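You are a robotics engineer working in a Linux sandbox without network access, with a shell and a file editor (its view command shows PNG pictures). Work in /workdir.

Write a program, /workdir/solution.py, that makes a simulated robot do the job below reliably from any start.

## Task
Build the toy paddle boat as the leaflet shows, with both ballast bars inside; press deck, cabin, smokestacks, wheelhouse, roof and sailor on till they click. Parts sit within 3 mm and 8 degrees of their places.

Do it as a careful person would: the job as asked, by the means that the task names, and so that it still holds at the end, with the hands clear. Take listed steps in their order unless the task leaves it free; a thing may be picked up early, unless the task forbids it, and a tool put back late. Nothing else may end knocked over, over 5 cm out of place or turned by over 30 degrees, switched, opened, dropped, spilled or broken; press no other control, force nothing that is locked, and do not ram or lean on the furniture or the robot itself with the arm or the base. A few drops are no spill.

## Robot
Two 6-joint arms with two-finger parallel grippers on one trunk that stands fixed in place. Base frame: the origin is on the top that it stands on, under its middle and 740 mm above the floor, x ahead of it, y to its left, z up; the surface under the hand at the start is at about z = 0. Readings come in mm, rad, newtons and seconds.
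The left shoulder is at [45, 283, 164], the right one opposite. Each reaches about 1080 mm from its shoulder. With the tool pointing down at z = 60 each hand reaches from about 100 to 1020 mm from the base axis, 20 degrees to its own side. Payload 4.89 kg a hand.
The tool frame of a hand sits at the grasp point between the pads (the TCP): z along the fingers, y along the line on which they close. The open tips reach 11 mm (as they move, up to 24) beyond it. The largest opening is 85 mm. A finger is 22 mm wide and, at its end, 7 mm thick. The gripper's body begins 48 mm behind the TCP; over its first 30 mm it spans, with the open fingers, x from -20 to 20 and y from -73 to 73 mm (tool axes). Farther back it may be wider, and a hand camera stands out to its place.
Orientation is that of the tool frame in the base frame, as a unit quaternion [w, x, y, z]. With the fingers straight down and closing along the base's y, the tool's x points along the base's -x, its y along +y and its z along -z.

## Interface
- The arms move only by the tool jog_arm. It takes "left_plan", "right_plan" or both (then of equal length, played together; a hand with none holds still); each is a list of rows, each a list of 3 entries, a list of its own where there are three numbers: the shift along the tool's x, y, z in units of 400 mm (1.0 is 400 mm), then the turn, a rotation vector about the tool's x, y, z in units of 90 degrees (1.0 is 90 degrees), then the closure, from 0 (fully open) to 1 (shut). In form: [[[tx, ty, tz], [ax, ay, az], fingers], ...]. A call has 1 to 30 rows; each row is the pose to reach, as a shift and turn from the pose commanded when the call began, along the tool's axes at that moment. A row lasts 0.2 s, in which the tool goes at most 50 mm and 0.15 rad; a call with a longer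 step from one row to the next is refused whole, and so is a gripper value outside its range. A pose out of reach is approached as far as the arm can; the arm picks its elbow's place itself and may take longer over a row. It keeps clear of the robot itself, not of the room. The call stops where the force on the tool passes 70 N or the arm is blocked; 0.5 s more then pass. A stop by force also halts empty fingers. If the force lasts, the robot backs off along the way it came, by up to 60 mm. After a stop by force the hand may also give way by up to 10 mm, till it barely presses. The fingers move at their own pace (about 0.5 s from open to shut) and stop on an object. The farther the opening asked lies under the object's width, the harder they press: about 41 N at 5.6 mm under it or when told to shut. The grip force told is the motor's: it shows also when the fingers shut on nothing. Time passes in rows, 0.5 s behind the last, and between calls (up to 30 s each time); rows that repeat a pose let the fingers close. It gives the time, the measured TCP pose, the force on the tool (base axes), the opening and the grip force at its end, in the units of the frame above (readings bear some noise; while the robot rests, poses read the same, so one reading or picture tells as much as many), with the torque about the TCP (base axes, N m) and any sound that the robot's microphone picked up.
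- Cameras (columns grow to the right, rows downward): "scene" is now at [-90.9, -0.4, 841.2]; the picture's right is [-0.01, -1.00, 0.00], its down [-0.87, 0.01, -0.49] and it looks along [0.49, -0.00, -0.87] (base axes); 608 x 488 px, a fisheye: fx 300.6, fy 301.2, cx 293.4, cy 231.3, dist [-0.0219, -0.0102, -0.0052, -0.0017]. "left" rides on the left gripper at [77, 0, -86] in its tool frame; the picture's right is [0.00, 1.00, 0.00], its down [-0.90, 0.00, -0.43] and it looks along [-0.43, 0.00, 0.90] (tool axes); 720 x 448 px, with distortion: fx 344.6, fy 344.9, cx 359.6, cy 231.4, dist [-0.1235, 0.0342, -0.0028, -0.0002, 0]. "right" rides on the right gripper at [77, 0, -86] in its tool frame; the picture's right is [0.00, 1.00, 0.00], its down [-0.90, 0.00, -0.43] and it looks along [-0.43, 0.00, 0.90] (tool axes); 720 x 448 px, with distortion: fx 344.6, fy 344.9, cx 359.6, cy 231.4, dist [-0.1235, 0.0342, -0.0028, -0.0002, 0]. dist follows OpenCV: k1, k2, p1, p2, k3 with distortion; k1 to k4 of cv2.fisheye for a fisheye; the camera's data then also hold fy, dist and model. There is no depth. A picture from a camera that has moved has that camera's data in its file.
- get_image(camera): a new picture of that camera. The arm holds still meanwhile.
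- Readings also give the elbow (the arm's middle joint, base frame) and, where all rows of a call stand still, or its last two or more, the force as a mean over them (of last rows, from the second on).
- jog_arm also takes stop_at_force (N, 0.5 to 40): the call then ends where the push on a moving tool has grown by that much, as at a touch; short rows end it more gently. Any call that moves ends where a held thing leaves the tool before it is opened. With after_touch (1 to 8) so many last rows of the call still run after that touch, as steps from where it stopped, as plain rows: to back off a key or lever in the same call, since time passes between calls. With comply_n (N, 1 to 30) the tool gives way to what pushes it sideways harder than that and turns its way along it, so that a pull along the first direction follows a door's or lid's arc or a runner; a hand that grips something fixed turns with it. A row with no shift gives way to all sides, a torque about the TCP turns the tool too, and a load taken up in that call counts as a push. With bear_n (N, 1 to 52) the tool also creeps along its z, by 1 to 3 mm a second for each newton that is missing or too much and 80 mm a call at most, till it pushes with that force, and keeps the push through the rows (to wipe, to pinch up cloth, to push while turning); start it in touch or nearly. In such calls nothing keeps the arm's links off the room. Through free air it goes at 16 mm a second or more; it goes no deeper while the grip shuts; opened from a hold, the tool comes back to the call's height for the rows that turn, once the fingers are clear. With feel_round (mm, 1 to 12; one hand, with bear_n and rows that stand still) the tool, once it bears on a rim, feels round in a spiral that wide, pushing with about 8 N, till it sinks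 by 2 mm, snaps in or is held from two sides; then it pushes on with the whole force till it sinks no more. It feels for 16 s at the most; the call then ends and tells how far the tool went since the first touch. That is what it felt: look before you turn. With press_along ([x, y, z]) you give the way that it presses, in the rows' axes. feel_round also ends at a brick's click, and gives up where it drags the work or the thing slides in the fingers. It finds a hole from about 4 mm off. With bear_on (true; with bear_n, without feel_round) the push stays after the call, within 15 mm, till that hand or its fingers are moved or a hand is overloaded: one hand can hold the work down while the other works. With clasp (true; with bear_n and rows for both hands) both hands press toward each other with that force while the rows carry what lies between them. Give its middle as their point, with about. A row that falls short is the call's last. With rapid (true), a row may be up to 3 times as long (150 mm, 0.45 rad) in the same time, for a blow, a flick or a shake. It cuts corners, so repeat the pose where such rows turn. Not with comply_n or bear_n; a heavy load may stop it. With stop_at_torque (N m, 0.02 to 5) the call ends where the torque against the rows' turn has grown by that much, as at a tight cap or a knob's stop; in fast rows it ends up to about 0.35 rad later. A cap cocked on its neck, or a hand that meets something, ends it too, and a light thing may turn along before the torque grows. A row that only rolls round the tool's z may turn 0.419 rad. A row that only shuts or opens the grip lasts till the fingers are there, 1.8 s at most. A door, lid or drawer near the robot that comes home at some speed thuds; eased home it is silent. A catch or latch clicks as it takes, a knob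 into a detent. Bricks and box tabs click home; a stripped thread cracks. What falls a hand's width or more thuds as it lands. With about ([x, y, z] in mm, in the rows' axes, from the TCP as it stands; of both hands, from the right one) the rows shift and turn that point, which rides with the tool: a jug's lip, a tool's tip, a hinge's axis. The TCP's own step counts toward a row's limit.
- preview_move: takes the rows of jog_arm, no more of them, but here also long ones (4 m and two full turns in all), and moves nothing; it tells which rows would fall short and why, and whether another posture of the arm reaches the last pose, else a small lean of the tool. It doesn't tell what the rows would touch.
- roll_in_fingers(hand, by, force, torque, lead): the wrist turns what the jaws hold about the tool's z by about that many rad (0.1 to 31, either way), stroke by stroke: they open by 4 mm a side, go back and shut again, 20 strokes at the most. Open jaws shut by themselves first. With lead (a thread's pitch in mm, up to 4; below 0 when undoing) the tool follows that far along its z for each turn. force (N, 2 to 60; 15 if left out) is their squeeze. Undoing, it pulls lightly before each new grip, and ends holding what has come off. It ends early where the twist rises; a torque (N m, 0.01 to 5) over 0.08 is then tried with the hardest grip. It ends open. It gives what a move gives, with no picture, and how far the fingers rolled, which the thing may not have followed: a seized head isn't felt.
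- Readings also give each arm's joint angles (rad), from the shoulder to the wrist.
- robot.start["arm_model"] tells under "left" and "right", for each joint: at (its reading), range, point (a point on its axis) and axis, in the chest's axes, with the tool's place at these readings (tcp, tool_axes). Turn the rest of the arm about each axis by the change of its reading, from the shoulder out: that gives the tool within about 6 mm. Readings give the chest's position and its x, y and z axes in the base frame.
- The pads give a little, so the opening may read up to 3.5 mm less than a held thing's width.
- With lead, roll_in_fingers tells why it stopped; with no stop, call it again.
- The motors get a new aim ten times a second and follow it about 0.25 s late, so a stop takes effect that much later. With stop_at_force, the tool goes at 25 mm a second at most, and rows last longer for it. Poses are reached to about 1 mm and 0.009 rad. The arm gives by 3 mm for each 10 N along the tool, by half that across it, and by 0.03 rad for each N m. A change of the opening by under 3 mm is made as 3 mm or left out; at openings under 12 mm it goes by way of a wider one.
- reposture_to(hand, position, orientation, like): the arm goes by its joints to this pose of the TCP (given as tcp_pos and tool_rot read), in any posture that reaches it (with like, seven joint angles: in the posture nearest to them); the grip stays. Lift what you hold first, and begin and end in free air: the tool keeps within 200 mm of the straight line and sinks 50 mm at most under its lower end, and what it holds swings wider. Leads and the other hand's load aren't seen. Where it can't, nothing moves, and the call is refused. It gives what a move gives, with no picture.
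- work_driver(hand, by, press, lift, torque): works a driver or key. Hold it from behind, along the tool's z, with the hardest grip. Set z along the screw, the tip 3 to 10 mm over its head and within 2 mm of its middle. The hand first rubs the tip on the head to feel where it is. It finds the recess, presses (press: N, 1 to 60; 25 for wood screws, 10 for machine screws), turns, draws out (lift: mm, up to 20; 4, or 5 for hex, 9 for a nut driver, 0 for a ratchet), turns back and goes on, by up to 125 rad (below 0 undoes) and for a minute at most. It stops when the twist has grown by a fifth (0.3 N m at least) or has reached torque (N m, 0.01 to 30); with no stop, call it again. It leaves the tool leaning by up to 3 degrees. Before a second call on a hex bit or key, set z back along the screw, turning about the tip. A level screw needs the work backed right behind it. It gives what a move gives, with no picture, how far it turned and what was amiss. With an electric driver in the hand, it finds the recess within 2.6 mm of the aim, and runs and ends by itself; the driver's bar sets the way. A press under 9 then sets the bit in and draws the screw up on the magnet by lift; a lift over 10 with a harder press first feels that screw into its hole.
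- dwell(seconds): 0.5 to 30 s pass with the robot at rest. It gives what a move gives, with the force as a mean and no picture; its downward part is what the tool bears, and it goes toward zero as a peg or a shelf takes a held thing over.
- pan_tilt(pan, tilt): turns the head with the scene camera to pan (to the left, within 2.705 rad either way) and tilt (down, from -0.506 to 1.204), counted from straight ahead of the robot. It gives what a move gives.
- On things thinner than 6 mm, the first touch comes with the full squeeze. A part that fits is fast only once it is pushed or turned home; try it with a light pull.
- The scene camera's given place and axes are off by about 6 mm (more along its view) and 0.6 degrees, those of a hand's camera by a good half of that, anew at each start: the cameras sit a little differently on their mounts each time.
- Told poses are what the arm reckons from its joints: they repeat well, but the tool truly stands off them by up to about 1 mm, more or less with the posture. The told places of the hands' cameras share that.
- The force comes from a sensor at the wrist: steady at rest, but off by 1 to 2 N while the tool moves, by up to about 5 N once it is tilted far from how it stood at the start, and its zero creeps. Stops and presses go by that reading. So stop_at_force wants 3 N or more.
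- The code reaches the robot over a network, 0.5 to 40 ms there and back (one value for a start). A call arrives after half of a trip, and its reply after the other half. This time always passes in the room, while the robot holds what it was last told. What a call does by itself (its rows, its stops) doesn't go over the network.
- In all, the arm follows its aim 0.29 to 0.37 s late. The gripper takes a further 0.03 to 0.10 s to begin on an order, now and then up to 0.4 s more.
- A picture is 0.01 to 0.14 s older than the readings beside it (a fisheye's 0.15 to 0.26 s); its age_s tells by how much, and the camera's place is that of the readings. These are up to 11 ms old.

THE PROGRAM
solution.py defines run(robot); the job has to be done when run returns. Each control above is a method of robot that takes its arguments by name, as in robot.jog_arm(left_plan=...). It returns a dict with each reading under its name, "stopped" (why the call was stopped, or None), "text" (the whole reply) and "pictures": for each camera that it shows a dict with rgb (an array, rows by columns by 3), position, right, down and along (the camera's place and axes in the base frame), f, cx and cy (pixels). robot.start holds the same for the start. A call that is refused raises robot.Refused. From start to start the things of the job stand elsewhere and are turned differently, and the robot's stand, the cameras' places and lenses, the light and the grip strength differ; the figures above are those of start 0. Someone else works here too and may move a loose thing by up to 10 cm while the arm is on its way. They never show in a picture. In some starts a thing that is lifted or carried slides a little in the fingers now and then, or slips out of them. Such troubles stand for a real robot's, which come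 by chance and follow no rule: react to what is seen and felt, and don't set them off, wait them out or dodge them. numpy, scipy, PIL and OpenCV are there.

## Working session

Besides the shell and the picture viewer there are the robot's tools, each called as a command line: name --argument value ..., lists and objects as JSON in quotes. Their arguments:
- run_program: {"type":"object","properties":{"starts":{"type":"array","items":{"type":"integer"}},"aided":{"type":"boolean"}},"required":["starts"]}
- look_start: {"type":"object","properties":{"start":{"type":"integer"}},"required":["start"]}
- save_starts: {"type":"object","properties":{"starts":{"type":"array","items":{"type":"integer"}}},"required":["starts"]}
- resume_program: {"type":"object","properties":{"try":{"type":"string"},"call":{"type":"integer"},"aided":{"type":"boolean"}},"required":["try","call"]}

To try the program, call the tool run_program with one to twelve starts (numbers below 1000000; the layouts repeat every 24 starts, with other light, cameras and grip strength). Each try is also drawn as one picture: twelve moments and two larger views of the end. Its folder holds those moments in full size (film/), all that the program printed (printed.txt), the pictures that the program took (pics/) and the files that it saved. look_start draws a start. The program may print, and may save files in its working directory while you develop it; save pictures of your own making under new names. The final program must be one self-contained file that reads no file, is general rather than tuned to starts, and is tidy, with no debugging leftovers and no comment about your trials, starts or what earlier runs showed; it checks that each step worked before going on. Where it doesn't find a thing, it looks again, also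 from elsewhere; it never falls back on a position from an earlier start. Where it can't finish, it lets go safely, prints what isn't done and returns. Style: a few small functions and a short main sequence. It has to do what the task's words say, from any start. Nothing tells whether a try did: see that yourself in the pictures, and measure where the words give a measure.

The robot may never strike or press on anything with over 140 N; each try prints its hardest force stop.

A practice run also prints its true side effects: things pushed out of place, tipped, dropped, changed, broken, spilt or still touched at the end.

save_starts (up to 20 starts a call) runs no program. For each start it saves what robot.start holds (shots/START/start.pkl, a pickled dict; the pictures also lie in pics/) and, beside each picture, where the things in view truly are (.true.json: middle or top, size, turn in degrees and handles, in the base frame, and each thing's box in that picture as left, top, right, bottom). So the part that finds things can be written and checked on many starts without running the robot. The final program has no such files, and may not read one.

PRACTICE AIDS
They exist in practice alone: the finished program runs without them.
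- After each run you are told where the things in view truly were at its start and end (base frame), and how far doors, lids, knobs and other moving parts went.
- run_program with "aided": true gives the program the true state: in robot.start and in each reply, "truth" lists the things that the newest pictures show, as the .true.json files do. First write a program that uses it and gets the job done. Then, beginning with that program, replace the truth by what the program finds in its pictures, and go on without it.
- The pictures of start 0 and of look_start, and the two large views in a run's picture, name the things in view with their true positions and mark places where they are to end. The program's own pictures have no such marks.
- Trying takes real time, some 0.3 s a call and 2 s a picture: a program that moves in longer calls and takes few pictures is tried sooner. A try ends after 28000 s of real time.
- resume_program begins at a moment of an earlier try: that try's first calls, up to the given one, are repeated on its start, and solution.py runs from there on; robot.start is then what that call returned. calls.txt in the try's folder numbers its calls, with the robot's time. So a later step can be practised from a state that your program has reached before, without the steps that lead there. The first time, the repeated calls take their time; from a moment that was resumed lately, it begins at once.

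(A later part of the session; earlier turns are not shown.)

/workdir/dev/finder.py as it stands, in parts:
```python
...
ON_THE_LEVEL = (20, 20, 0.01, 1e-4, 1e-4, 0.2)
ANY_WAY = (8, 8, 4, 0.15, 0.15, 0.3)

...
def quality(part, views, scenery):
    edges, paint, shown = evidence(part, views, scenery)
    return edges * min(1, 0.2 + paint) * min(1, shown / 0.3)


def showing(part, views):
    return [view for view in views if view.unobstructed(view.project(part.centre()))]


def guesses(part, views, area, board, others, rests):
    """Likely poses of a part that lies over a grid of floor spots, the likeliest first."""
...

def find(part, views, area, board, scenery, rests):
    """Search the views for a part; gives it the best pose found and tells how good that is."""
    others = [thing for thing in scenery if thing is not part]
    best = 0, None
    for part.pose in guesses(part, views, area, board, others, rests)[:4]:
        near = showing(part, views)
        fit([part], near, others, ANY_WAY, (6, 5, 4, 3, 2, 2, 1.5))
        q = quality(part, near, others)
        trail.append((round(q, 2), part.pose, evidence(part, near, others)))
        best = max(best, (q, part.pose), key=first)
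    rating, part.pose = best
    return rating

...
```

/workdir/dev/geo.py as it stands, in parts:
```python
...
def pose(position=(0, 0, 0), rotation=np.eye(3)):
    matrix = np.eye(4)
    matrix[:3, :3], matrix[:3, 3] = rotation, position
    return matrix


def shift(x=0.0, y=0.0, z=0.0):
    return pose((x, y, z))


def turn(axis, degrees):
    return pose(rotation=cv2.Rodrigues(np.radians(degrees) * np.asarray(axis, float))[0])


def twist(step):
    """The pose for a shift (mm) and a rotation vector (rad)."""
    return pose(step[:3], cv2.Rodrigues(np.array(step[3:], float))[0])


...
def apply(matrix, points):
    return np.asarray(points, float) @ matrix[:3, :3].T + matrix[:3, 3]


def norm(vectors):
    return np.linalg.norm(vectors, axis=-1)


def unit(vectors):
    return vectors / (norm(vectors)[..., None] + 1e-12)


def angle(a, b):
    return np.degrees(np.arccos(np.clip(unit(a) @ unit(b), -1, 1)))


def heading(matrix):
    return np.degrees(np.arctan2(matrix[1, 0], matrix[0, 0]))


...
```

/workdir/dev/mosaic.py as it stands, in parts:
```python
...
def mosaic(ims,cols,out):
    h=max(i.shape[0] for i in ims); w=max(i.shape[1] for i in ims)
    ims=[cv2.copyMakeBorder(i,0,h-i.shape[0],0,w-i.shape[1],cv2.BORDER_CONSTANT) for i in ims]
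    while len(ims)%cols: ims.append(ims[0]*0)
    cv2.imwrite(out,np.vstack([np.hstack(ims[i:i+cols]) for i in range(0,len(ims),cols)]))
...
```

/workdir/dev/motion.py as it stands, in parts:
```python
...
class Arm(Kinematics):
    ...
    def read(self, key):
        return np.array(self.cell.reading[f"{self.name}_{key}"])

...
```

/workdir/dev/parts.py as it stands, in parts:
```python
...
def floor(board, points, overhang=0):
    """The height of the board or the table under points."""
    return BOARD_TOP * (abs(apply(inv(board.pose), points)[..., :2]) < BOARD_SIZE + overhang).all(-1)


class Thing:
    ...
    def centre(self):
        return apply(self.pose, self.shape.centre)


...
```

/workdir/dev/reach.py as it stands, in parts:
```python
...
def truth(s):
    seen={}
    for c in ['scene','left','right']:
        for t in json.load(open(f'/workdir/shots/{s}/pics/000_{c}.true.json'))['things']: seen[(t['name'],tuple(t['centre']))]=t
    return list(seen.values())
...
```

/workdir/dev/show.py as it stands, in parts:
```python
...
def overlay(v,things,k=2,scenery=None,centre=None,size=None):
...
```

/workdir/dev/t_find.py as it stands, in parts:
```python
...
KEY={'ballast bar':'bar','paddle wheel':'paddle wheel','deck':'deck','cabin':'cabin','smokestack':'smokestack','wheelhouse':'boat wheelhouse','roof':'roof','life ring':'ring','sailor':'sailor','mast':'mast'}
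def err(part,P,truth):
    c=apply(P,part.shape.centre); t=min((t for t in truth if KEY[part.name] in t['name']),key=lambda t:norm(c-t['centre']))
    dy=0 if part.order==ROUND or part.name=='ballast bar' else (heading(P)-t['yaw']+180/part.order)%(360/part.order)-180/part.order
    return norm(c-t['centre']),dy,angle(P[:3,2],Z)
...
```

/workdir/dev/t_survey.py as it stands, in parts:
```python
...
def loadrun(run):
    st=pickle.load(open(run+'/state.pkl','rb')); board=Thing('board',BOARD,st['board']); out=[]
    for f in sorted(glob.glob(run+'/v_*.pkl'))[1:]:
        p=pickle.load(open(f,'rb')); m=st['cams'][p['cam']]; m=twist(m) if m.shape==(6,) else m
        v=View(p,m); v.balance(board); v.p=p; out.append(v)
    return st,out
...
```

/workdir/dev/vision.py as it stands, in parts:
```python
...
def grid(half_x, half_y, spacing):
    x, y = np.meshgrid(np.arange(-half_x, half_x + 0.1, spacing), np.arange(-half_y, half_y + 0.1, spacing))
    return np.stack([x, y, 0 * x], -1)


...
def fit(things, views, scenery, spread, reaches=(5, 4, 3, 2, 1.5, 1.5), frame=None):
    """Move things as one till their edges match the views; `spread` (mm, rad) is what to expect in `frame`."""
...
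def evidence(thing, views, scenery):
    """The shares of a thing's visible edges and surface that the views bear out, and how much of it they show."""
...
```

```bash
cd /workdir; cat solution.py; cat dev/spy.py dev/show.py dev/t_find.py dev/t_survey.py dev/reach.py dev/mosaic.py; ls runs runs/012_start1 | head -80
```

```text
import sys,pickle,glob,json
sys.path.insert(0,'/workdir/dev')
from cell import *
from spy import Spy
np.set_printoptions(precision=2, suppress=True, linewidth=160)
def run(robot):
    robot=Spy(robot)
    cell=Cell(robot)
    for a in cell.arms: a.fold()
    cell.orient()
    truth=robot.start['truth']
    robot.extra={'stage':'survey'}
    views=cell.survey()
    for t in truth:
        if any(n in t['name'] for n in ('board','leaflet','hull')): continue
        vs=[]
        robot.extra={'stage':t['name'],'aim':t['centre']}
        for k in range(2):
            try: vs.append(cell.look(np.array(t['centre'])+grid(30,30,30).reshape(-1,3),190,28,vs))
            except Setback as e: print(t['name'],e)
    pickle.dump(dict(hull=cell.hull.pose,board=cell.board.pose,leaflet=cell.leaflet.pose,cams={a.name:a.mount for a in cell.arms},truth=truth),open('state.pkl','wb'))
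"""Development wrapper round the robot: logs calls, keeps truth and pictures."""
import pickle,time,numpy as np
SKIP=('t:','left_','right_','chest','head','left joints','right joints')
class Spy:
    def __init__(s,robot):
        s.r=robot; s.start=robot.start; s.Refused=robot.Refused; s.last=robot.start; s.n=0; s.pics=0; s.truth=robot.start.get('truth',[]); s.extra={}
        s.t0=time.time()
    def __getattr__(s,name):
        def call(**kw):
            r=getattr(s.r,name)(**kw); s.n+=1
            if r.get('truth'): s.truth=r['truth']
            if name=='get_image':
                s.pics+=1
                p=dict(r['pictures'][kw['camera']]); p['truth']=r.get('truth'); p['cam']=kw['camera']; p['call']=s.n
                p['read']={k:v for k,v in s.last.items() if k not in('pictures','truth','arm_model','text')}
                p.update(s.extra); pickle.dump(p,open(f'v_{s.pics:03d}.pkl','wb'))
                line=f'picture {s.pics} {kw["camera"]}'
            else:
                s.last=r; h='left' if 'left_plan' in kw else 'right'
                rows=kw.get(h+'_plan',[])
                line=f'{name} {h[0]}{len(rows)} {({k:v for k,v in kw.items() if "plan" not in k}) or ""} t={r["t"]:.0f} {np.round(r[h+"_tcp_pos"],1)} F={np.round(r[h+"_force"],1)} w={r[h+"_grip_width"]} g={r[h+"_grasp_force"]} '+' | '.join(l for l in r['text'].split('\n') if l and not l.startswith(SKIP))
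            with open('log.txt','a') as f: print(f'  #{s.n} [{time.time()-s.t0:.0f}s]',line,file=f)
            return r
        return call
from vision import *
from mosaic import mosaic
np.set_printoptions(precision=2, suppress=True, linewidth=160)
def overlay(v,things,k=2,scenery=None,centre=None,size=None):
    im=cv2.resize(np.uint8(np.clip(v.image[:,:,::-1],0,255)),None,fx=k,fy=k,interpolation=cv2.INTER_CUBIC)
    for t in things:
        if t.pose is None: continue
        p,_,_,_,o=trace(v,t,things if scenery is None else scenery,2)
        for u,s in zip(v.project(p),o): cv2.circle(im,tuple(np.round(((u+.5)*k-.5)*16).astype(int)),10,(255,255,0) if s else (255,0,255),-1,cv2.LINE_AA,4)
    if centre is not None:
        c=(v.project(np.array(centre,float))*k); im=cv2.getRectSubPix(im,size,(float(c[0]),float(c[1])))
    return im
from t_survey import *
import finder,time
KEY={'ballast bar':'bar','paddle wheel':'paddle wheel','deck':'deck','cabin':'cabin','smokestack':'smokestack','wheelhouse':'boat wheelhouse','roof':'roof','life ring':'ring','sailor':'sailor','mast':'mast'}
def err(part,P,truth):
    c=apply(P,part.shape.centre); t=min((t for t in truth if KEY[part.name] in t['name']),key=lambda t:norm(c-t['centre']))
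    dy=0 if part.order==ROUND or part.name=='ballast bar' else (heading(P)-t['yaw']+180/part.order)%(360/part.order)-180/part.order
    return norm(c-t['centre']),dy,angle(P[:3,2],Z)
if __name__=='__main__':
  for run in sys.argv[1:]:
    st,vs=loadrun(run); truth=pickle.load(open(f'/workdir/shots/{run.split("start")[1]}/start.pkl','rb')); 
    from reach import truth as TR; truth=TR(int(run.split("start")[1]))
    survey=[v for v in vs if v.p['stage']=='survey'][-3:]
    board=Thing('board',BOARD,st['board']); things=[board,Thing('hull',HULL,st['hull']),Thing('leaflet',LEAFLET,st['leaflet'])]
    area=apply(board.pose,grid(450,230,3)+(0,-20,-9))
    parts=kit(); line=''
    t0=time.time()
    for part in sorted(parts,key=lambda p:(p.shape is BAR,-len(p.shape.cloud)*0-np.prod(np.ptp(p.shape.corners,axis=0)))):
        finder.trail.clear()
        q=find(part,survey,area,board,things,part.rests[:1])
        if part.pose is None: line+=f' {part.name[-5:]} NONE;'; continue
        things.append(part); e=err(part,part.pose,truth)
        wrong=[a for a,P,_ in finder.trail if err(part,P,truth)[0]>12 or abs(err(part,P,truth)[1])>20]
        line+=f' {part.name[-5:]} {q:.2f}/{max(wrong,default=0):.2f} {e[0]:.0f}'+(f' yaw{e[1]:.0f}' if abs(e[1])>3 else '')+';'
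    print(run[-7:],f'{time.time()-t0:.0f}s',line,flush=True)
from show import *
from cell import *
import pickle,glob,sys
def loadrun(run):
    st=pickle.load(open(run+'/state.pkl','rb')); board=Thing('board',BOARD,st['board']); out=[]
    for f in sorted(glob.glob(run+'/v_*.pkl'))[1:]:
        p=pickle.load(open(f,'rb')); m=st['cams'][p['cam']]; m=twist(m) if m.shape==(6,) else m
        v=View(p,m); v.balance(board); v.p=p; out.append(v)
    return st,out
if __name__=='__main__':
    ims=[]
    for s in (1,2,22):
        st,vs=loadrun(f'/workdir/runs/012_start{s}')
        ims+=[v.p['rgb'][:,:,::-1] for v in vs[4:7]]
    mosaic(ims,3,'/workdir/v/a.png')
import sys; sys.path.insert(0,'/workdir/dev')
from arm import *
import json,pickle
np.set_printoptions(precision=2, suppress=True, linewidth=160)
def truth(s):
    seen={}
    for c in ['scene','left','right']:
        for t in json.load(open(f'/workdir/shots/{s}/pics/000_{c}.true.json'))['things']: seen[(t['name'],tuple(t['centre']))]=t
    return list(seen.values())
def kin(d,h):
    m=d['arm_model'][h]; return Kinematics(1 if h=='left' else -1,np.add(m['point'][0],d['chest position']),np.delete(m['range'],2,0))
if __name__=='__main__':
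  for s in range(1,24):
    d=pickle.load(open(f'/workdir/shots/{s}/start.pkl','rb')); T=truth(s)
    lf=[t for t in T if 'leaflet' in t['name']][0]; L=shift(*lf['centre'][:2])@turn(Z,lf['yaw'])
    out=f'{s:2d} '
    K={h:kin(d,h) for h in ('left','right')}
    for h,k in K.items():
        q=np.delete(d[h+'_joint angles'],2); t=k.tool(q)[0]
        assert norm(t[:3,3]-d[h+'_tcp_pos'])<3 and abs(k.joints(t)[0]-q).max()<1e-6,(t,q,k.joints(t))
        out+=f'{(leaflet_gap(L,k.spheres(q))-k.RADII).min():4.0f}'
    for t in T:
        n=t['name'].split()[-1]
        if n in('board','leaflet'): continue
        r=''
        for h,k in K.items():
            best=None
            for tilt in (0,10,20,30,45):
                tools=np.array([shift(*t['centre'])@turn(Z,a)@turn(Y,tilt)@turn(Z,b)@DOWN@shift(z=-15) for a in range(0,360,30) for b in (0,90,180,270)])
                q=k.joints(tools); q=q[~np.isnan(q[:,0])]
                if not len(q): continue
                sp=k.spheres(q); g=np.minimum((leaflet_gap(L,sp)-k.RADII).min(1),k.self_gap(sp)+10)
                g=np.minimum(g,(norm(sp[:,:,None]-POLE)-k.RADII[:,None]-POLE_RADII).min((1,2))+10)
                if g.max()>12: best=tilt; break
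            if best is not None: r+=h[0].upper()+(str(best) if best else '')
        if r!='LR': out+=f' {n[:6]}:{r or "-----"}'
    print(out)
import sys,pickle,glob,cv2,numpy as np
def mosaic(ims,cols,out):
    h=max(i.shape[0] for i in ims); w=max(i.shape[1] for i in ims)
    ims=[cv2.copyMakeBorder(i,0,h-i.shape[0],0,w-i.shape[1],cv2.BORDER_CONSTANT) for i in ims]
    while len(ims)%cols: ims.append(ims[0]*0)
    cv2.imwrite(out,np.vstack([np.hstack(ims[i:i+cols]) for i in range(0,len(ims),cols)]))
def load(run):
    return [list(pickle.load(open(f,'rb'))['pictures'].values())[0] for f in sorted(glob.glob(run+'/shot_*.pkl'))]
def crop(p,w,h,s,k=None,c=(360,231)):
    im=p['rgb'][max(0,c[1]-h//2):c[1]+h//2,max(0,c[0]-w//2):c[0]+w//2,::-1]
    im=cv2.resize(im,None,fx=s,fy=s,interpolation=cv2.INTER_CUBIC)[::-1,::-1].copy()
    if k is not None: cv2.putText(im,str(k),(5,20),0,0.7,(255,0,255),2)
    return im
runs:
002_start1
004_start3
005_start3
006_start19
007_start3
008_start19
009_start19
010_start0
010_start1
010_start10
010_start12
010_start2
010_start22
010_start4
010_start5
010_start6
010_start7
010_start8
010_start9
011_start0
011_start12
012_start1
012_start10
012_start18
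012_start2
012_start22
012_start4

runs/012_start1:
calls.txt
film
film.png
log.txt
pics
printed.txt
solution.py
state.pkl
v_001.pkl
v_002.pkl
v_003.pkl
v_004.pkl
v_005.pkl
v_006.pkl
v_007.pkl
v_008.pkl
v_009.pkl
v_010.pkl
v_011.pkl
v_012.pkl
v_013.pkl
v_014.pkl
v_015.pkl
v_016.pkl
v_017.pkl
v_018.pkl
v_019.pkl
v_020.pkl
v_021.pkl
v_022.pkl
v_023.pkl
v_024.pkl
v_025.pkl
v_026.pkl
v_027.pkl
v_028.pkl
v_029.pkl
v_030.pkl
v_031.pkl
v_032.pkl
v_033.pkl
v_034.pkl
v_035.pkl
v_036.pkl
```

View /workdir/start0/pics/000_scene.png

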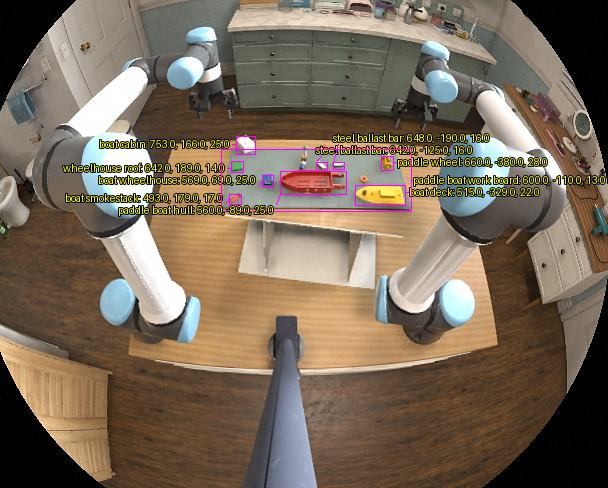

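```bash
cd /workdir/dev; cat > t_close.py <<'EOF'
from t_find import *
from reach import truth as TR
ims=[]
for run in sys.argv[1:]:
    st,vs=loadrun(run); truth=st['truth']; truth=TR(int(run.split("start")[1]))
    survey=[v for v in vs if v.p['stage']=='survey'][-3:]
    board=Thing('board',BOARD,st['board']); things=[board,Thing('hull',HULL,st['hull']),Thing('leaflet',LEAFLET,st['leaflet'])]
    area=apply(board.pose,grid(450,230,3)+(0,-20,-9))
    parts=kit(); line=''
    for part in sorted(parts,key=lambda p:(p.shape is BAR,-np.prod(np.ptp(p.shape.corners,axis=0)))):
        q=find(part,survey,area,board,things,part.rests[:1])
        if part.pose is not None: things.append(part)
    for part in parts:
        if part.pose is None: continue
        near=[v for v in vs if 'aim' in v.p and KEY[part.name] in v.p['stage'] and norm(np.array(v.p['aim'])-part.centre())<25 and norm(v.pose[:3,3]-part.centre())<330][-2:]
        if not near: line+=f' {part.name[-5:]} noviews;'; continue
        t0=time.time()
        loc=grid(45,45,2)+part.centre()*(1,1,0)
        q=find(part,near,loc,board,things,part.rests[:1])
        e=err(part,part.pose,truth)
        low=apply(part.pose,part.shape.corners); low=(low[:,2]-floor(board,low)).min()
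        line+=f' {part.name[-5:]} {q:.2f} {e[0]:.1f} t{min(e[2],abs(90-e[2]),180-e[2]):.1f} z{low:.1f}'+(f' yaw{e[1]:.0f}' if abs(e[1])>2 else '')+f' ({time.time()-t0:.1f}s);'
        if run==sys.argv[1]: ims+=[overlay(v,[part],3,things,part.centre(),(300,300)) for v in near]
    print(run[-7:],line,flush=True)
mosaic(ims,6,'/workdir/v/a.png')
EOF
time python t_close.py ../runs/012_start{4,1,2,10,18,22}
```

```text
_start4  t bar 0.37 0.7 t1.5 z-1.4 (0.1s); t bar 0.41 0.8 t4.3 z-2.5 (0.2s); wheel 0.63 0.7 t0.1 z0.8 (0.2s); deck 0.23 57.4 t0.4 z0.1 yaw-180 (1.4s); cabin 0.31 5.1 t0.5 z0.3 (0.4s); stack 0.84 1.0 t0.4 z0.8 (0.2s); stack 0.80 1.2 t0.9 z0.8 (0.2s); house 0.28 3.7 t6.8 z-4.4 yaw4 (0.1s); roof 0.68 0.5 t14.6 z0.4 yaw2 (0.1s);  ring 0.79 0.8 t0.3 z1.0 (0.1s); ailor 0.78 1.3 t0.2 z0.8 (0.2s); mast 0.68 1.0 t0.7 z0.3 (0.1s);
_start1  t bar 0.52 1.0 t0.1 z-1.1 (0.1s); t bar 0.59 1.2 t1.5 z-1.7 (0.1s); wheel 0.67 0.5 t0.1 z0.6 (0.1s); deck 0.73 0.2 t0.3 z0.4 (0.6s); cabin 0.68 0.6 t0.1 z0.6 (0.4s); stack 0.93 0.8 t0.4 z0.7 (0.2s); stack 0.36 4.9 t3.6 z-5.9 (0.2s); house 0.78 0.3 t2.2 z-0.0 (0.1s); roof 0.84 1.1 t0.9 z0.8 (0.1s);  ring 0.38 5.4 t6.7 z-4.8 (0.1s); ailor 0.82 0.9 t0.4 z0.1 (0.2s); mast 0.85 0.9 t0.0 z0.9 (0.1s);
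_start2  t bar 0.46 1.1 t2.1 z-1.8 (0.1s); t bar noviews; wheel 0.54 1.3 t0.1 z1.4 (0.1s); deck 0.32 54.5 t0.6 z1.2 yaw180 (0.4s); cabin 0.48 1.5 t7.0 z-2.6 (0.3s); stack 0.76 1.5 t0.6 z0.1 (0.1s); stack 0.69 0.7 t0.3 z0.1 (0.1s); house 0.61 1.2 t1.7 z-0.5 (0.1s); roof 0.40 1.9 t3.8 z-1.7 yaw-2 (0.1s);  ring 0.68 1.0 t0.7 z-0.1 (0.2s); ailor 0.75 1.1 t1.7 z-0.2 (0.2s); mast 0.63 2.1 t0.7 z0.9 (0.1s);
start10  t bar noviews; t bar 0.53 2.6 t0.5 z-3.2 (0.1s); wheel 0.39 2.3 t0.5 z-0.0 (0.1s); deck 0.36 2.7 t2.2 z-3.3 (0.5s); cabin 0.38 0.4 t2.3 z-0.6 (0.3s); stack 0.25 7.6 t6.8 z-9.5 (0.1s); stack 0.51 0.6 t0.1 z0.1 (0.1s); house 0.73 1.0 t1.8 z-0.7 (0.1s); roof 0.84 0.5 t0.8 z-0.3 (0.1s);  ring 0.42 1.8 t1.8 z-0.6 (0.2s); ailor 0.71 1.0 t14.1 z-0.9 (0.1s); mast 0.44 0.9 t1.7 z-0.7 (0.1s);
start18  t bar 0.41 0.6 t0.6 z-0.6 (0.2s); t bar 0.37 0.5 t1.0 z-0.9 (0.1s); wheel 0.63 0.4 t0.0 z0.0 (0.1s); deck 0.14 29.6 t2.4 z-4.7 yaw-3 (1.1s); cabin 0.30 5.5 t2.0 z-5.5 (0.4s); stack 0.90 0.6 t0.8 z0.3 (0.2s); stack 0.91 0.6 t0.3 z0.2 (0.2s); house 0.70 0.7 t14.5 z-0.2 (0.1s); roof 0.09 5.2 t1.1 z-0.3 yaw-33 (0.1s);  ring 0.50 1.0 t11.4 z-2.2 (0.1s); ailor 0.82 0.4 t0.4 z0.3 (0.3s); mast 0.79 0.6 t0.3 z0.3 (0.1s);
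start22  t bar 0.43 1.6 t1.6 z-2.9 (0.1s); t bar 0.50 2.1 t1.4 z-3.0 (0.1s); wheel 0.69 0.5 t0.1 z-0.1 (0.1s); deck 0.27 1.7 t1.7 z-1.1 yaw4 (1.0s); cabin 0.75 0.8 t0.2 z-0.3 (0.3s); stack 0.92 0.5 t0.3 z0.1 (0.1s); stack 0.64 1.9 t4.4 z-4.7 (0.1s); house 0.49 2.5 t12.7 z-0.1 (0.1s); roof 0.76 0.8 t0.2 z0.2 (0.1s);  ring 0.76 0.7 t0.3 z0.1 (0.4s); ailor 0.75 0.9 t0.4 z0.2 (0.3s); mast 0.70 0.7 t0.6 z-0.1 (0.1s);
real	1m15.183s
user	1m47.753s
sys	0m1.688s
```

View /workdir/v/a.png

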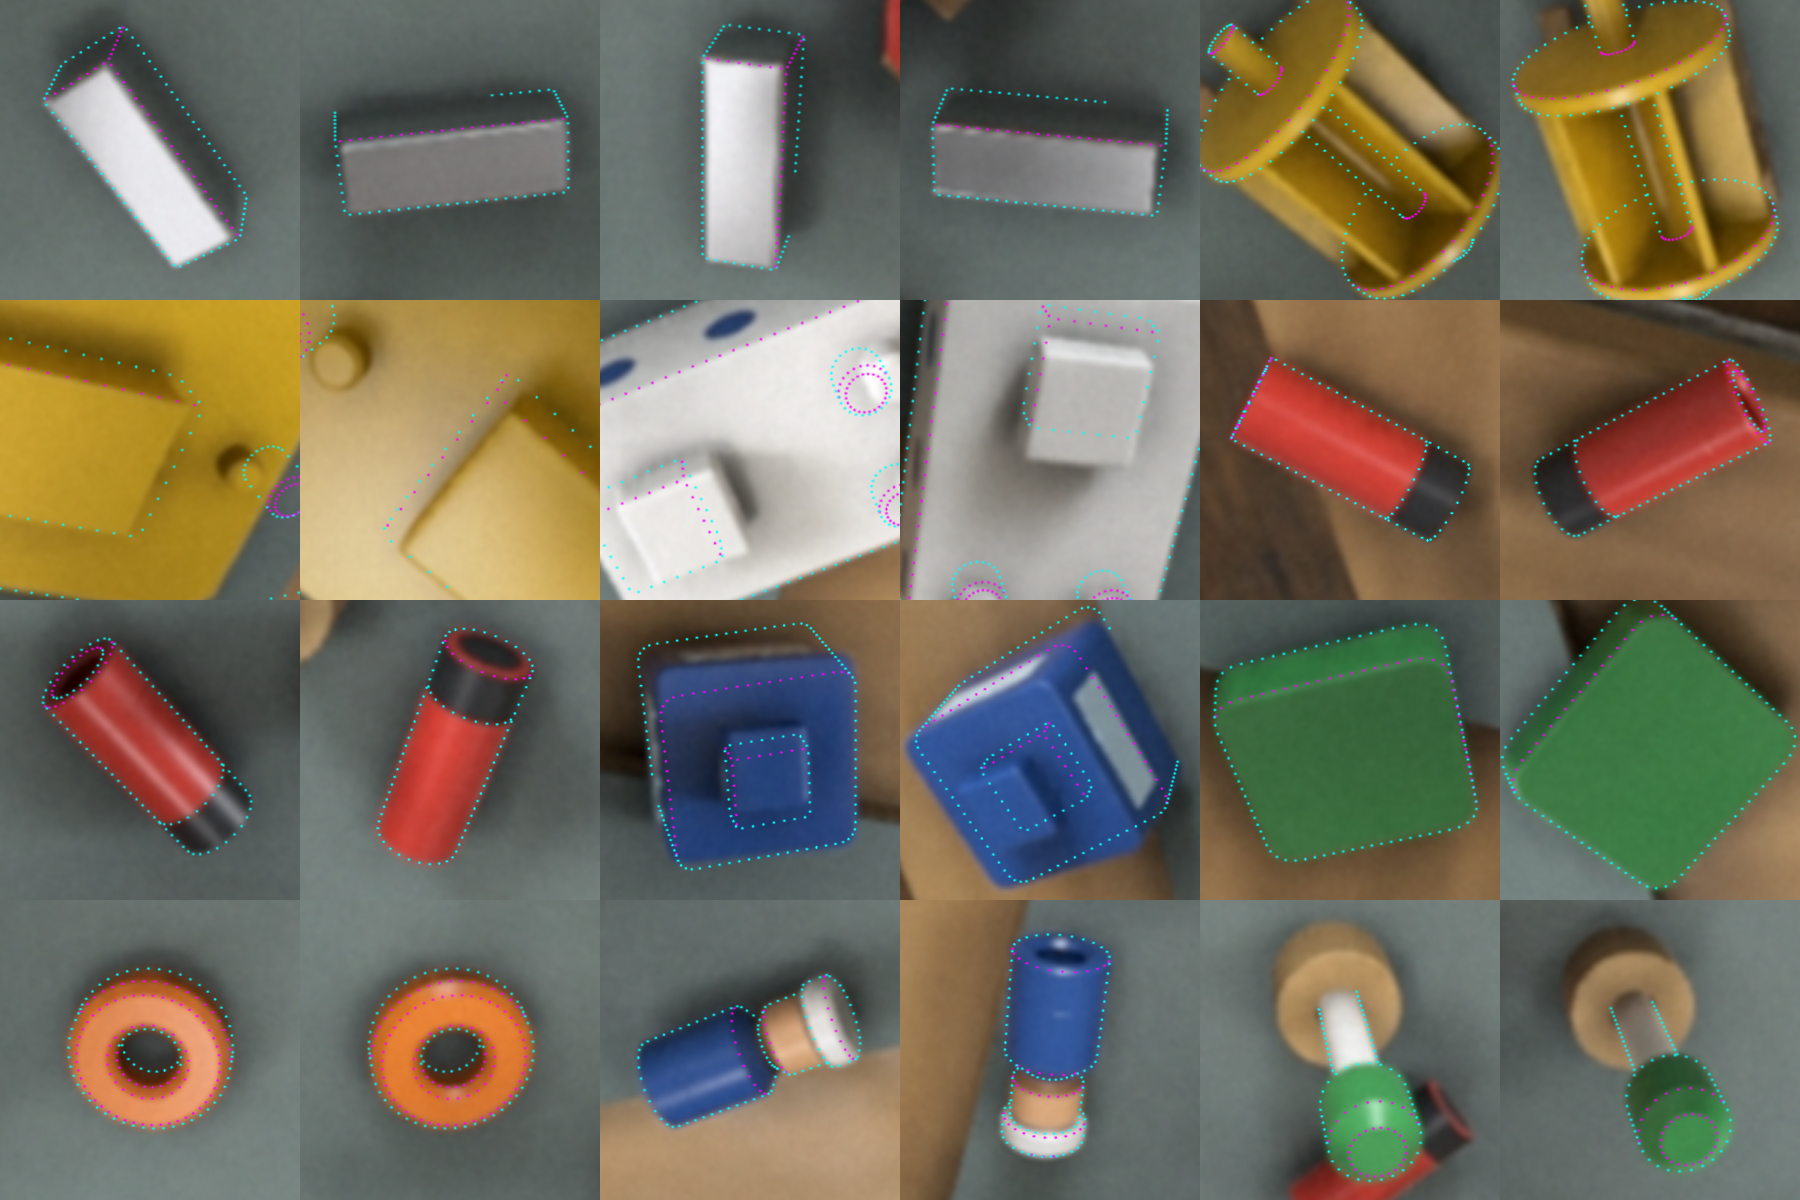

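```bash
cd /workdir/dev; python - <<'EOF'
s=open('finder.py').read()
i=s.index('def find(')
s=s[:i]+'''def refine(part, views, scenery, starts, hops=0):
    """Fit a part from each start, then from random hops round the best fit; keeps the best and tells how good it is."""
    best, random = (0, None), np.random.default_rng(len(starts))
    for k in range(len(starts) + hops):
        if k < len(starts):
            part.pose = starts[k]
        elif best[0] > 0.05:
            centre = pose(apply(best[1], part.shape.centre))
            part.pose = centre @ twist(random.normal(0, 2, 6) / np.repeat([1, part.shape.radius * 0.8], 3)) @ inv(centre) @ best[1]
        near = showing(part, views)
        fit([part], near, scenery, ANY_WAY, (8, 6, 5, 4, 3, 2, 2, 1.5))
        best = max(best, (quality(part, near, scenery), part.pose), key=first)
    rating, part.pose = best
    return rating


def settle(part, views, board, scenery):
    """Lay a part that was fitted nearly level exactly on the floor under it, if the views bear that out."""
    if part.order == ROUND and abs(part.pose[2, 2]) < 0.8:
        part.pose = part.pose @ turn(Z, np.degrees(np.arctan2(-part.pose[2, 0], part.pose[2, 1])))
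    free, rating, centre = part.pose, quality(part, views, scenery), pose(part.centre())
    axis = free[:3, np.argmax(abs(free[2, :3]))]
    axis = axis * np.sign(axis[2])
    level = centre @ turn(unit(np.cross(axis, Z)), angle(axis, Z)) @ inv(centre) @ free
    corners = apply(level, part.shape.corners)
    gap = corners[:, 2].min() - floor(board, part.centre())
    if angle(axis, Z) < 6 and abs(gap) < 4:
        part.pose = shift(z=-gap) @ level
        fit([part], views, scenery, (3, 3, 0.03, 1e-3, 1e-3, 0.1), (3, 2, 1.5, 1.5))
        if quality(part, views, scenery) < 0.6 * rating:
            part.pose = free
'''
s=s.replace("ANY_WAY = (8, 8, 4, 0.15, 0.15, 0.3)","ANY_WAY = (8, 8, 0.5, 0.1, 0.1, 0.3)")
open('finder.py','w').write(s)
EOF
cat > t_close.py <<'EOF'
from t_survey import *
import time
from reach import truth as TR
KEY={'ballast bar':'bar','paddle wheel':'paddle wheel','deck':'deck','cabin':'cabin','smokestack':'smokestack','wheelhouse':'boat wheelhouse','roof':'roof','life ring':'ring','sailor':'sailor','mast':'mast'}
def err(part,P,truth):
    c=apply(P,part.shape.centre); t=min((t for t in truth if KEY[part.name] in t['name']),key=lambda t:norm(c-t['centre']))
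    dy=0 if part.order==ROUND or part.name=='ballast bar' else (heading(P)-t['yaw']+180/part.order)%(360/part.order)-180/part.order
    return norm(c-t['centre']),dy,angle(P[:3,2],Z)
if __name__=='__main__':
  ims=[]
  for run in sys.argv[1:]:
    st,vs=loadrun(run); truth=TR(int(run.split("start")[1]))
    survey=[v for v in vs if v.p['stage']=='survey'][-3:]
    board=Thing('board',BOARD,st['board']); things=[board,Thing('hull',HULL,st['hull']),Thing('leaflet',LEAFLET,st['leaflet'])]
    area=apply(board.pose,grid(420,200,3)+(0,-10,-9))
    parts=kit(); line=''; l0=''
    for part in sorted(parts,key=lambda p:(p.shape is BAR,-np.prod(np.ptp(p.shape.corners,axis=0)))):
        q=refine(part,survey,things,guesses(part,survey,area,board,things,part.rests[:1])[:4])
        if part.pose is not None: things.append(part); l0+=f' {part.name[-5:]} {q:.2f} {err(part,part.pose,truth)[0]:.1f};'
    print(run[-7:],l0)
    for part in parts:
        if part.pose is None: continue
        near=[v for v in vs if 'aim' in v.p and KEY[part.name] in v.p['stage'] and norm(np.array(v.p['aim'])-part.centre())<25 and norm(v.pose[:3,3]-part.centre())<330][-2:]
        if not near: line+=f' {part.name[-5:]} noviews;'; continue
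        t0=time.time(); others=[t for t in things if t is not part]
        r=40+2*part.shape.radius; known=part.pose
        loc=grid(r,r,2)+part.centre()*(1,1,0)
        q=refine(part,near,others,[known]+guesses(part,near,loc,board,others,part.rests[:1])[:4],14)
        z0=part.centre()[2]
        settle(part,near,board,others)
        e=err(part,part.pose,truth)
        line+=f' {part.name[-5:]} {q:.2f}>{quality(part,near,others):.2f} {e[0]:.1f} t{min(e[2],abs(90-e[2]),180-e[2]):.1f} z{z0-part.centre()[2]:.1f}'+(f' yaw{e[1]:.0f}' if abs(e[1])>2 else '')+f' ({time.time()-t0:.0f}s);'
        if q<0.55: ims+=[overlay(v,[part],3 if part.shape.radius<40 else 1,things,part.centre(),(300,300)) for v in near]
    print('       ',line,flush=True)
  mosaic(ims[:30],6,'/workdir/v/a.png')
EOF
time python t_close.py ../runs/012_start{4,1,2,10,18,22}
```

```text
_start4  deck 0.67 1.7; cabin 0.68 0.3; wheel 0.57 1.2; house 0.61 2.6; roof 0.66 7.3; mast 0.73 0.9; ailor 0.80 1.2; stack 0.90 0.9; stack 0.82 0.5;  ring 0.74 1.0; t bar 0.90 128.6; t bar 0.92 128.2;
         t bar noviews; t bar noviews; wheel 0.63>0.57 0.2 t0.0 z0.7 (1s); deck 0.69>0.64 0.5 t0.0 z0.6 (2s); cabin 0.73>0.72 0.2 t0.0 z0.3 (1s); stack 0.84>0.80 0.5 t0.0 z0.8 (1s); stack 0.81>0.71 0.4 t0.0 z1.2 (1s); house 0.61>0.61 0.3 t15.5 z0.0 (1s); roof 0.69>0.69 0.7 t14.1 z0.0 yaw2 (1s);  ring 0.80>0.70 0.7 t0.0 z1.1 (1s); ailor 0.79>0.72 0.7 t0.0 z0.7 (1s); mast 0.69>0.68 0.8 t0.0 z0.3 (1s);
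_start1  deck 0.84 0.9; cabin 0.85 1.7; wheel 0.73 1.7; house 0.72 1.6; roof 0.96 1.5; mast 0.77 1.3; ailor 0.88 0.9; stack 0.98 1.4; stack 0.93 1.8;  ring 0.67 0.7; t bar 0.72 1.0; t bar 0.60 1.0;
         t bar 0.59>0.45 0.2 t0.0 z-1.7 (1s); t bar 0.60>0.45 1.1 t0.0 z-0.8 (1s); wheel 0.68>0.65 0.3 t0.0 z0.5 (2s); deck 0.73>0.71 0.5 t0.0 z0.5 (3s); cabin 0.69>0.66 0.3 t0.0 z0.6 (2s); stack 0.93>0.85 0.4 t0.0 z0.8 (1s); stack 0.93>0.93 1.3 t25.0 z0.0 (1s); house 0.78>0.71 0.9 t0.1 z0.7 (1s); roof 0.83>0.71 0.9 t0.0 z1.1 (1s);  ring 0.82>0.66 0.5 t0.0 z1.1 (1s); ailor 0.83>0.82 0.9 t0.0 z0.3 (1s); mast 0.86>0.78 0.1 t0.0 z0.8 (1s);
_start2  deck 0.85 1.6; cabin 0.65 4.8; wheel 0.71 0.5; house 0.65 1.6; roof 0.85 2.9; mast 0.44 4.4; ailor 0.68 0.6; stack 0.84 2.7; stack 0.81 1.9;  ring 0.70 0.7; t bar 0.72 1.3; t bar 0.58 1.5;
         t bar 0.47>0.32 0.3 t0.0 z-1.3 (1s); t bar 0.45>0.44 1.2 t0.0 z-0.2 (1s); wheel 0.55>0.40 0.6 t0.0 z1.2 (1s); deck 0.65>0.55 1.0 t0.1 z0.9 (2s); cabin 0.55>0.55 1.1 t10.2 z0.0 (1s); stack 0.71>0.72 0.7 t0.0 z0.2 (1s); stack 0.79>0.75 0.9 t0.0 z-0.0 (1s); house 0.62>0.60 1.2 t0.1 z0.1 (1s); roof 0.54>0.54 0.8 t0.0 z0.0 (1s);  ring 0.68>0.68 1.0 t0.0 z0.1 (1s); ailor 0.76>0.70 0.9 t0.0 z0.4 (1s); mast 0.66>0.67 1.8 t0.1 z0.5 (1s);
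start10  deck 0.35 4.0; cabin 0.65 2.9; wheel 0.45 6.6; house 0.12 182.5; roof 0.90 2.9; mast 0.40 7.4; ailor 0.33 200.7; stack 0.94 10.7; stack 0.48 5.7;  ring 0.36 6.2; t bar 0.49 187.5; t bar 0.65 183.5;
         t bar noviews; t bar noviews; wheel 0.61>0.61 1.1 t0.0 z-0.3 (1s); deck 0.47>0.46 0.8 t0.2 z0.2 (3s); cabin 0.40>0.34 0.9 t0.1 z2.0 (2s); stack 0.81>0.81 0.9 t1.4 z0.0 (1s); stack 0.62>0.62 4.8 t1.4 z0.0 (1s); house noviews; roof 0.84>0.83 0.5 t0.0 z0.1 (1s);  ring 0.43>0.42 1.8 t0.0 z-0.0 (1s); ailor noviews; mast 0.52>0.38 0.5 t0.0 z-2.5 (1s);
start18  deck 0.77 1.2; cabin 0.67 7.3; wheel 0.62 1.8; house 0.75 5.5; roof 0.78 1.9; mast 0.66 6.0; ailor 0.86 1.3; stack 0.85 2.3; stack 0.78 0.6;  ring 0.64 1.7; t bar 0.68 160.1; t bar 0.91 176.8;
         t bar noviews; t bar noviews; wheel 0.63>0.63 0.4 t0.0 z0.0 (1s); deck 0.75>0.75 0.6 t0.1 z0.1 (2s); cabin 0.64>0.64 0.2 t10.3 z0.0 (3s); stack 0.89>0.86 0.4 t0.0 z0.5 (1s); stack 0.92>0.87 0.5 t0.0 z0.3 (1s); house 0.77>0.77 0.6 t16.5 z0.0 (1s); roof 0.55>0.53 0.6 t0.0 z0.2 (1s);  ring 0.81>0.80 0.5 t0.0 z0.1 (1s); ailor 0.82>0.82 0.7 t0.0 z0.3 (1s); mast 0.79>0.78 0.4 t0.0 z0.3 (1s);
start22  deck 0.75 1.7; cabin 0.81 1.8; wheel 0.76 1.9; house 0.75 7.0; roof 0.84 2.1; mast 0.75 1.9; ailor 0.79 1.6; stack 0.94 1.3; stack 0.92 2.2;  ring 0.76 1.5; t bar 0.41 147.2; t bar 0.55 185.7;
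         t bar noviews; t bar noviews; wheel 0.69>0.68 0.5 t0.0 z-0.1 (1s); deck 0.77>0.77 1.0 t0.1 z-0.1 (3s); cabin 0.75>0.74 0.8 t0.0 z-0.2 (2s); stack 0.93>0.92 0.5 t0.0 z0.1 (1s); stack 0.87>0.87 0.5 t14.9 z0.0 (1s); house 0.74>0.74 1.0 t18.1 z0.0 yaw-3 (1s); roof 0.76>0.76 0.9 t0.0 z0.2 (1s);  ring 0.76>0.75 0.7 t0.0 z0.1 (2s); ailor 0.76>0.74 1.0 t0.0 z0.2 (1s); mast 0.71>0.70 0.5 t0.0 z-0.1 (1s);
real	2m12.391s
user	3m14.142s
sys	0m1.522s
```

```bash
cd /workdir/dev; cat > t_bar.py <<'EOF'
from t_close import *
ims=[]
for run in sys.argv[1:]:
    st,vs=loadrun(run); truth=TR(int(run.split("start")[1]))
    survey=[v for v in vs if v.p['stage']=='survey'][-3:]
    board=Thing('board',BOARD,st['board']); things=[board,Thing('hull',HULL,st['hull']),Thing('leaflet',LEAFLET,st['leaflet'])]
    area=apply(board.pose,grid(420,200,3)+(0,-10,-9))
    parts=kit()
    for part in sorted(parts,key=lambda p:(p.shape is BAR,-np.prod(np.ptp(p.shape.corners,axis=0))))[:-2]:
        q=refine(part,survey,things,guesses(part,survey,area,board,things,part.rests[:1])[:4])
        if part.pose is not None: things.append(part)
    part=parts[0]
    for g in guesses(part,survey,area,board,things,part.rests[:1])[:6]:
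        q=refine(part,survey,things,[g])
        if part.pose is None: continue
        near=showing(part,survey)
        print(run[-7:],f'{q:.2f}',np.array(evidence(part,near,things)),len(near),f'{err(part,part.pose,truth)[0]:.0f}',apply(inv(board.pose),part.centre()))
        im=overlay(near[0],[part],3,things,part.centre(),(240,240)); cv2.putText(im,f'{q:.2f} {err(part,part.pose,truth)[0]:.0f}',(5,20),0,0.7,(0,0,255),2); ims.append(im)
    while len(ims)%6: ims.append(ims[0]*0)
mosaic(ims,6,'/workdir/v/a.png')
EOF
python t_bar.py ../runs/012_start{4,18,22,10}; python - <<'EOF'
import sys; sys.path.insert(0,'/workdir/dev')
from reach import *
for s in range(24):
    T=truth(s); b=[t for t in T if 'board' in t['name']][0]; B=shift(*b['centre'][:2])@turn(Z,b['yaw'])
    print(s,[ (tuple(np.round(apply(inv(B),t['centre'])[:2]).astype(int).tolist()),round(t['yaw']-b['yaw'])) for t in T if 'bar' in t['name']])
EOF
```

```text
_start4 0.59 [0.65 0.7  1.  ] 2 1 [-39.46 -36.6    7.33]
_start4 0.90 [0.9  0.97 1.  ] 1 129 [-255.74 -127.77   -1.96]
_start4 0.58 [0.6  0.76 1.  ] 2 2 [-164.4   -39.28    6.84]
_start4 0.32 [0.33 0.77 0.72] 1 123 [-242.8  -132.35   -2.03]
_start4 0.53 [0.56 0.75 1.  ] 1 169 [ -13.42 -204.39   -2.  ]
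_start4 0.36 [0.48 0.56 1.  ] 1 168 [ -55.51 -204.53   -2.  ]
start18 0.34 [0.34 0.92 0.93] 1 210 [ 148.25 -161.37   -1.97]
start18 0.68 [0.68 0.82 0.78] 1 160 [-285.13 -124.99   -1.93]
start18 0.53 [0.61 0.67 1.  ] 2 2 [-35.29 -60.13   8.69]
start18 0.59 [0.65 0.7  1.  ] 2 4 [-148.64  -43.47   10.01]
start18 0.20 [0.23 0.67 0.84] 1 135 [-239.83 -142.3    -2.04]
start18 0.43 [0.43 0.85 0.98] 1 143 [ -42.75 -201.5    -1.96]
start22 0.36 [0.36 0.83 1.  ] 1 352 [205.62 157.88  -1.92]
start22 0.32 [0.32 0.95 1.  ] 1 378 [218.35 182.85  -2.02]
start22 0.35 [0.35 0.89 0.78] 1 497 [ 409.02 -176.34   -2.02]
start22 0.41 [0.48 0.66 1.  ] 1 147 [ -68.25 -203.65   -2.  ]
start22 0.55 [0.37 0.33 1.  ] 2 186 [-190.16 -203.03   -2.  ]
start22 0.32 [0.32 0.8  1.  ] 1 179 [  28.79 -203.09   -2.  ]
start10 0.47 [0.47 0.85 0.86] 1 181 [ 196.13 -115.33    7.08]
start10 0.49 [0.65 0.55 0.64] 1 188 [ 208.14 -102.86    6.9 ]
start10 0.29 [0.35 0.62 1.  ] 2 1 [ 32.05 -38.16   6.31]
start10 0.30 [0.33 0.68 1.  ] 2 5 [-181.45  -17.32   10.4 ]
start10 0.35 [0. 0. 0.] 0 313 [-436.32 -191.75   -1.9 ]
0 [((-15, -42), -230), ((-80, -48), 10)]
1 [((-168, -57), -73), ((-124, -44), -64)]
2 [((-186, -29), -22), ((-177, -85), -72)]
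3 [((-152, -40), 78), ((-187, -27), -83)]
4 [((-39, -37), 133), ((-163, -40), -71)]
5 [((-189, -67), 38), ((-186, -19), 2)]
6 [((5, -51), 77), ((-32, -40), -71)]
7 [((-45, -35), 16), ((2, -83), -83)]
8 [((-129, -16), -82), ((-85, -51), 133)]
9 [((-188, -13), -150), ((-16, -22), -182)]
10 [((31, -41), -203), ((-179, -19), -28)]
11 [((-73, -63), -9), ((39, -33), -67)]
12 [((-156, -81), -218), ((-160, 0), 48)]Traceback (most recent call last):
  File "/workdir/dev/t_bar.py", line 18, in <module>
    im=overlay(near[0],[part],3,things,part.centre(),(240,240)); cv2.putText(im,f'{q:.2f} {err(part,part.pose,truth)[0]:.0f}',(5,20),0,0.7,(0,0,255),2); ims.append(im)
               ~~~~^^^
IndexError: list index out of range
Traceback (most recent call last):
  File "<stdin>", line 4, in <module>
IndexError: list index out of range
```

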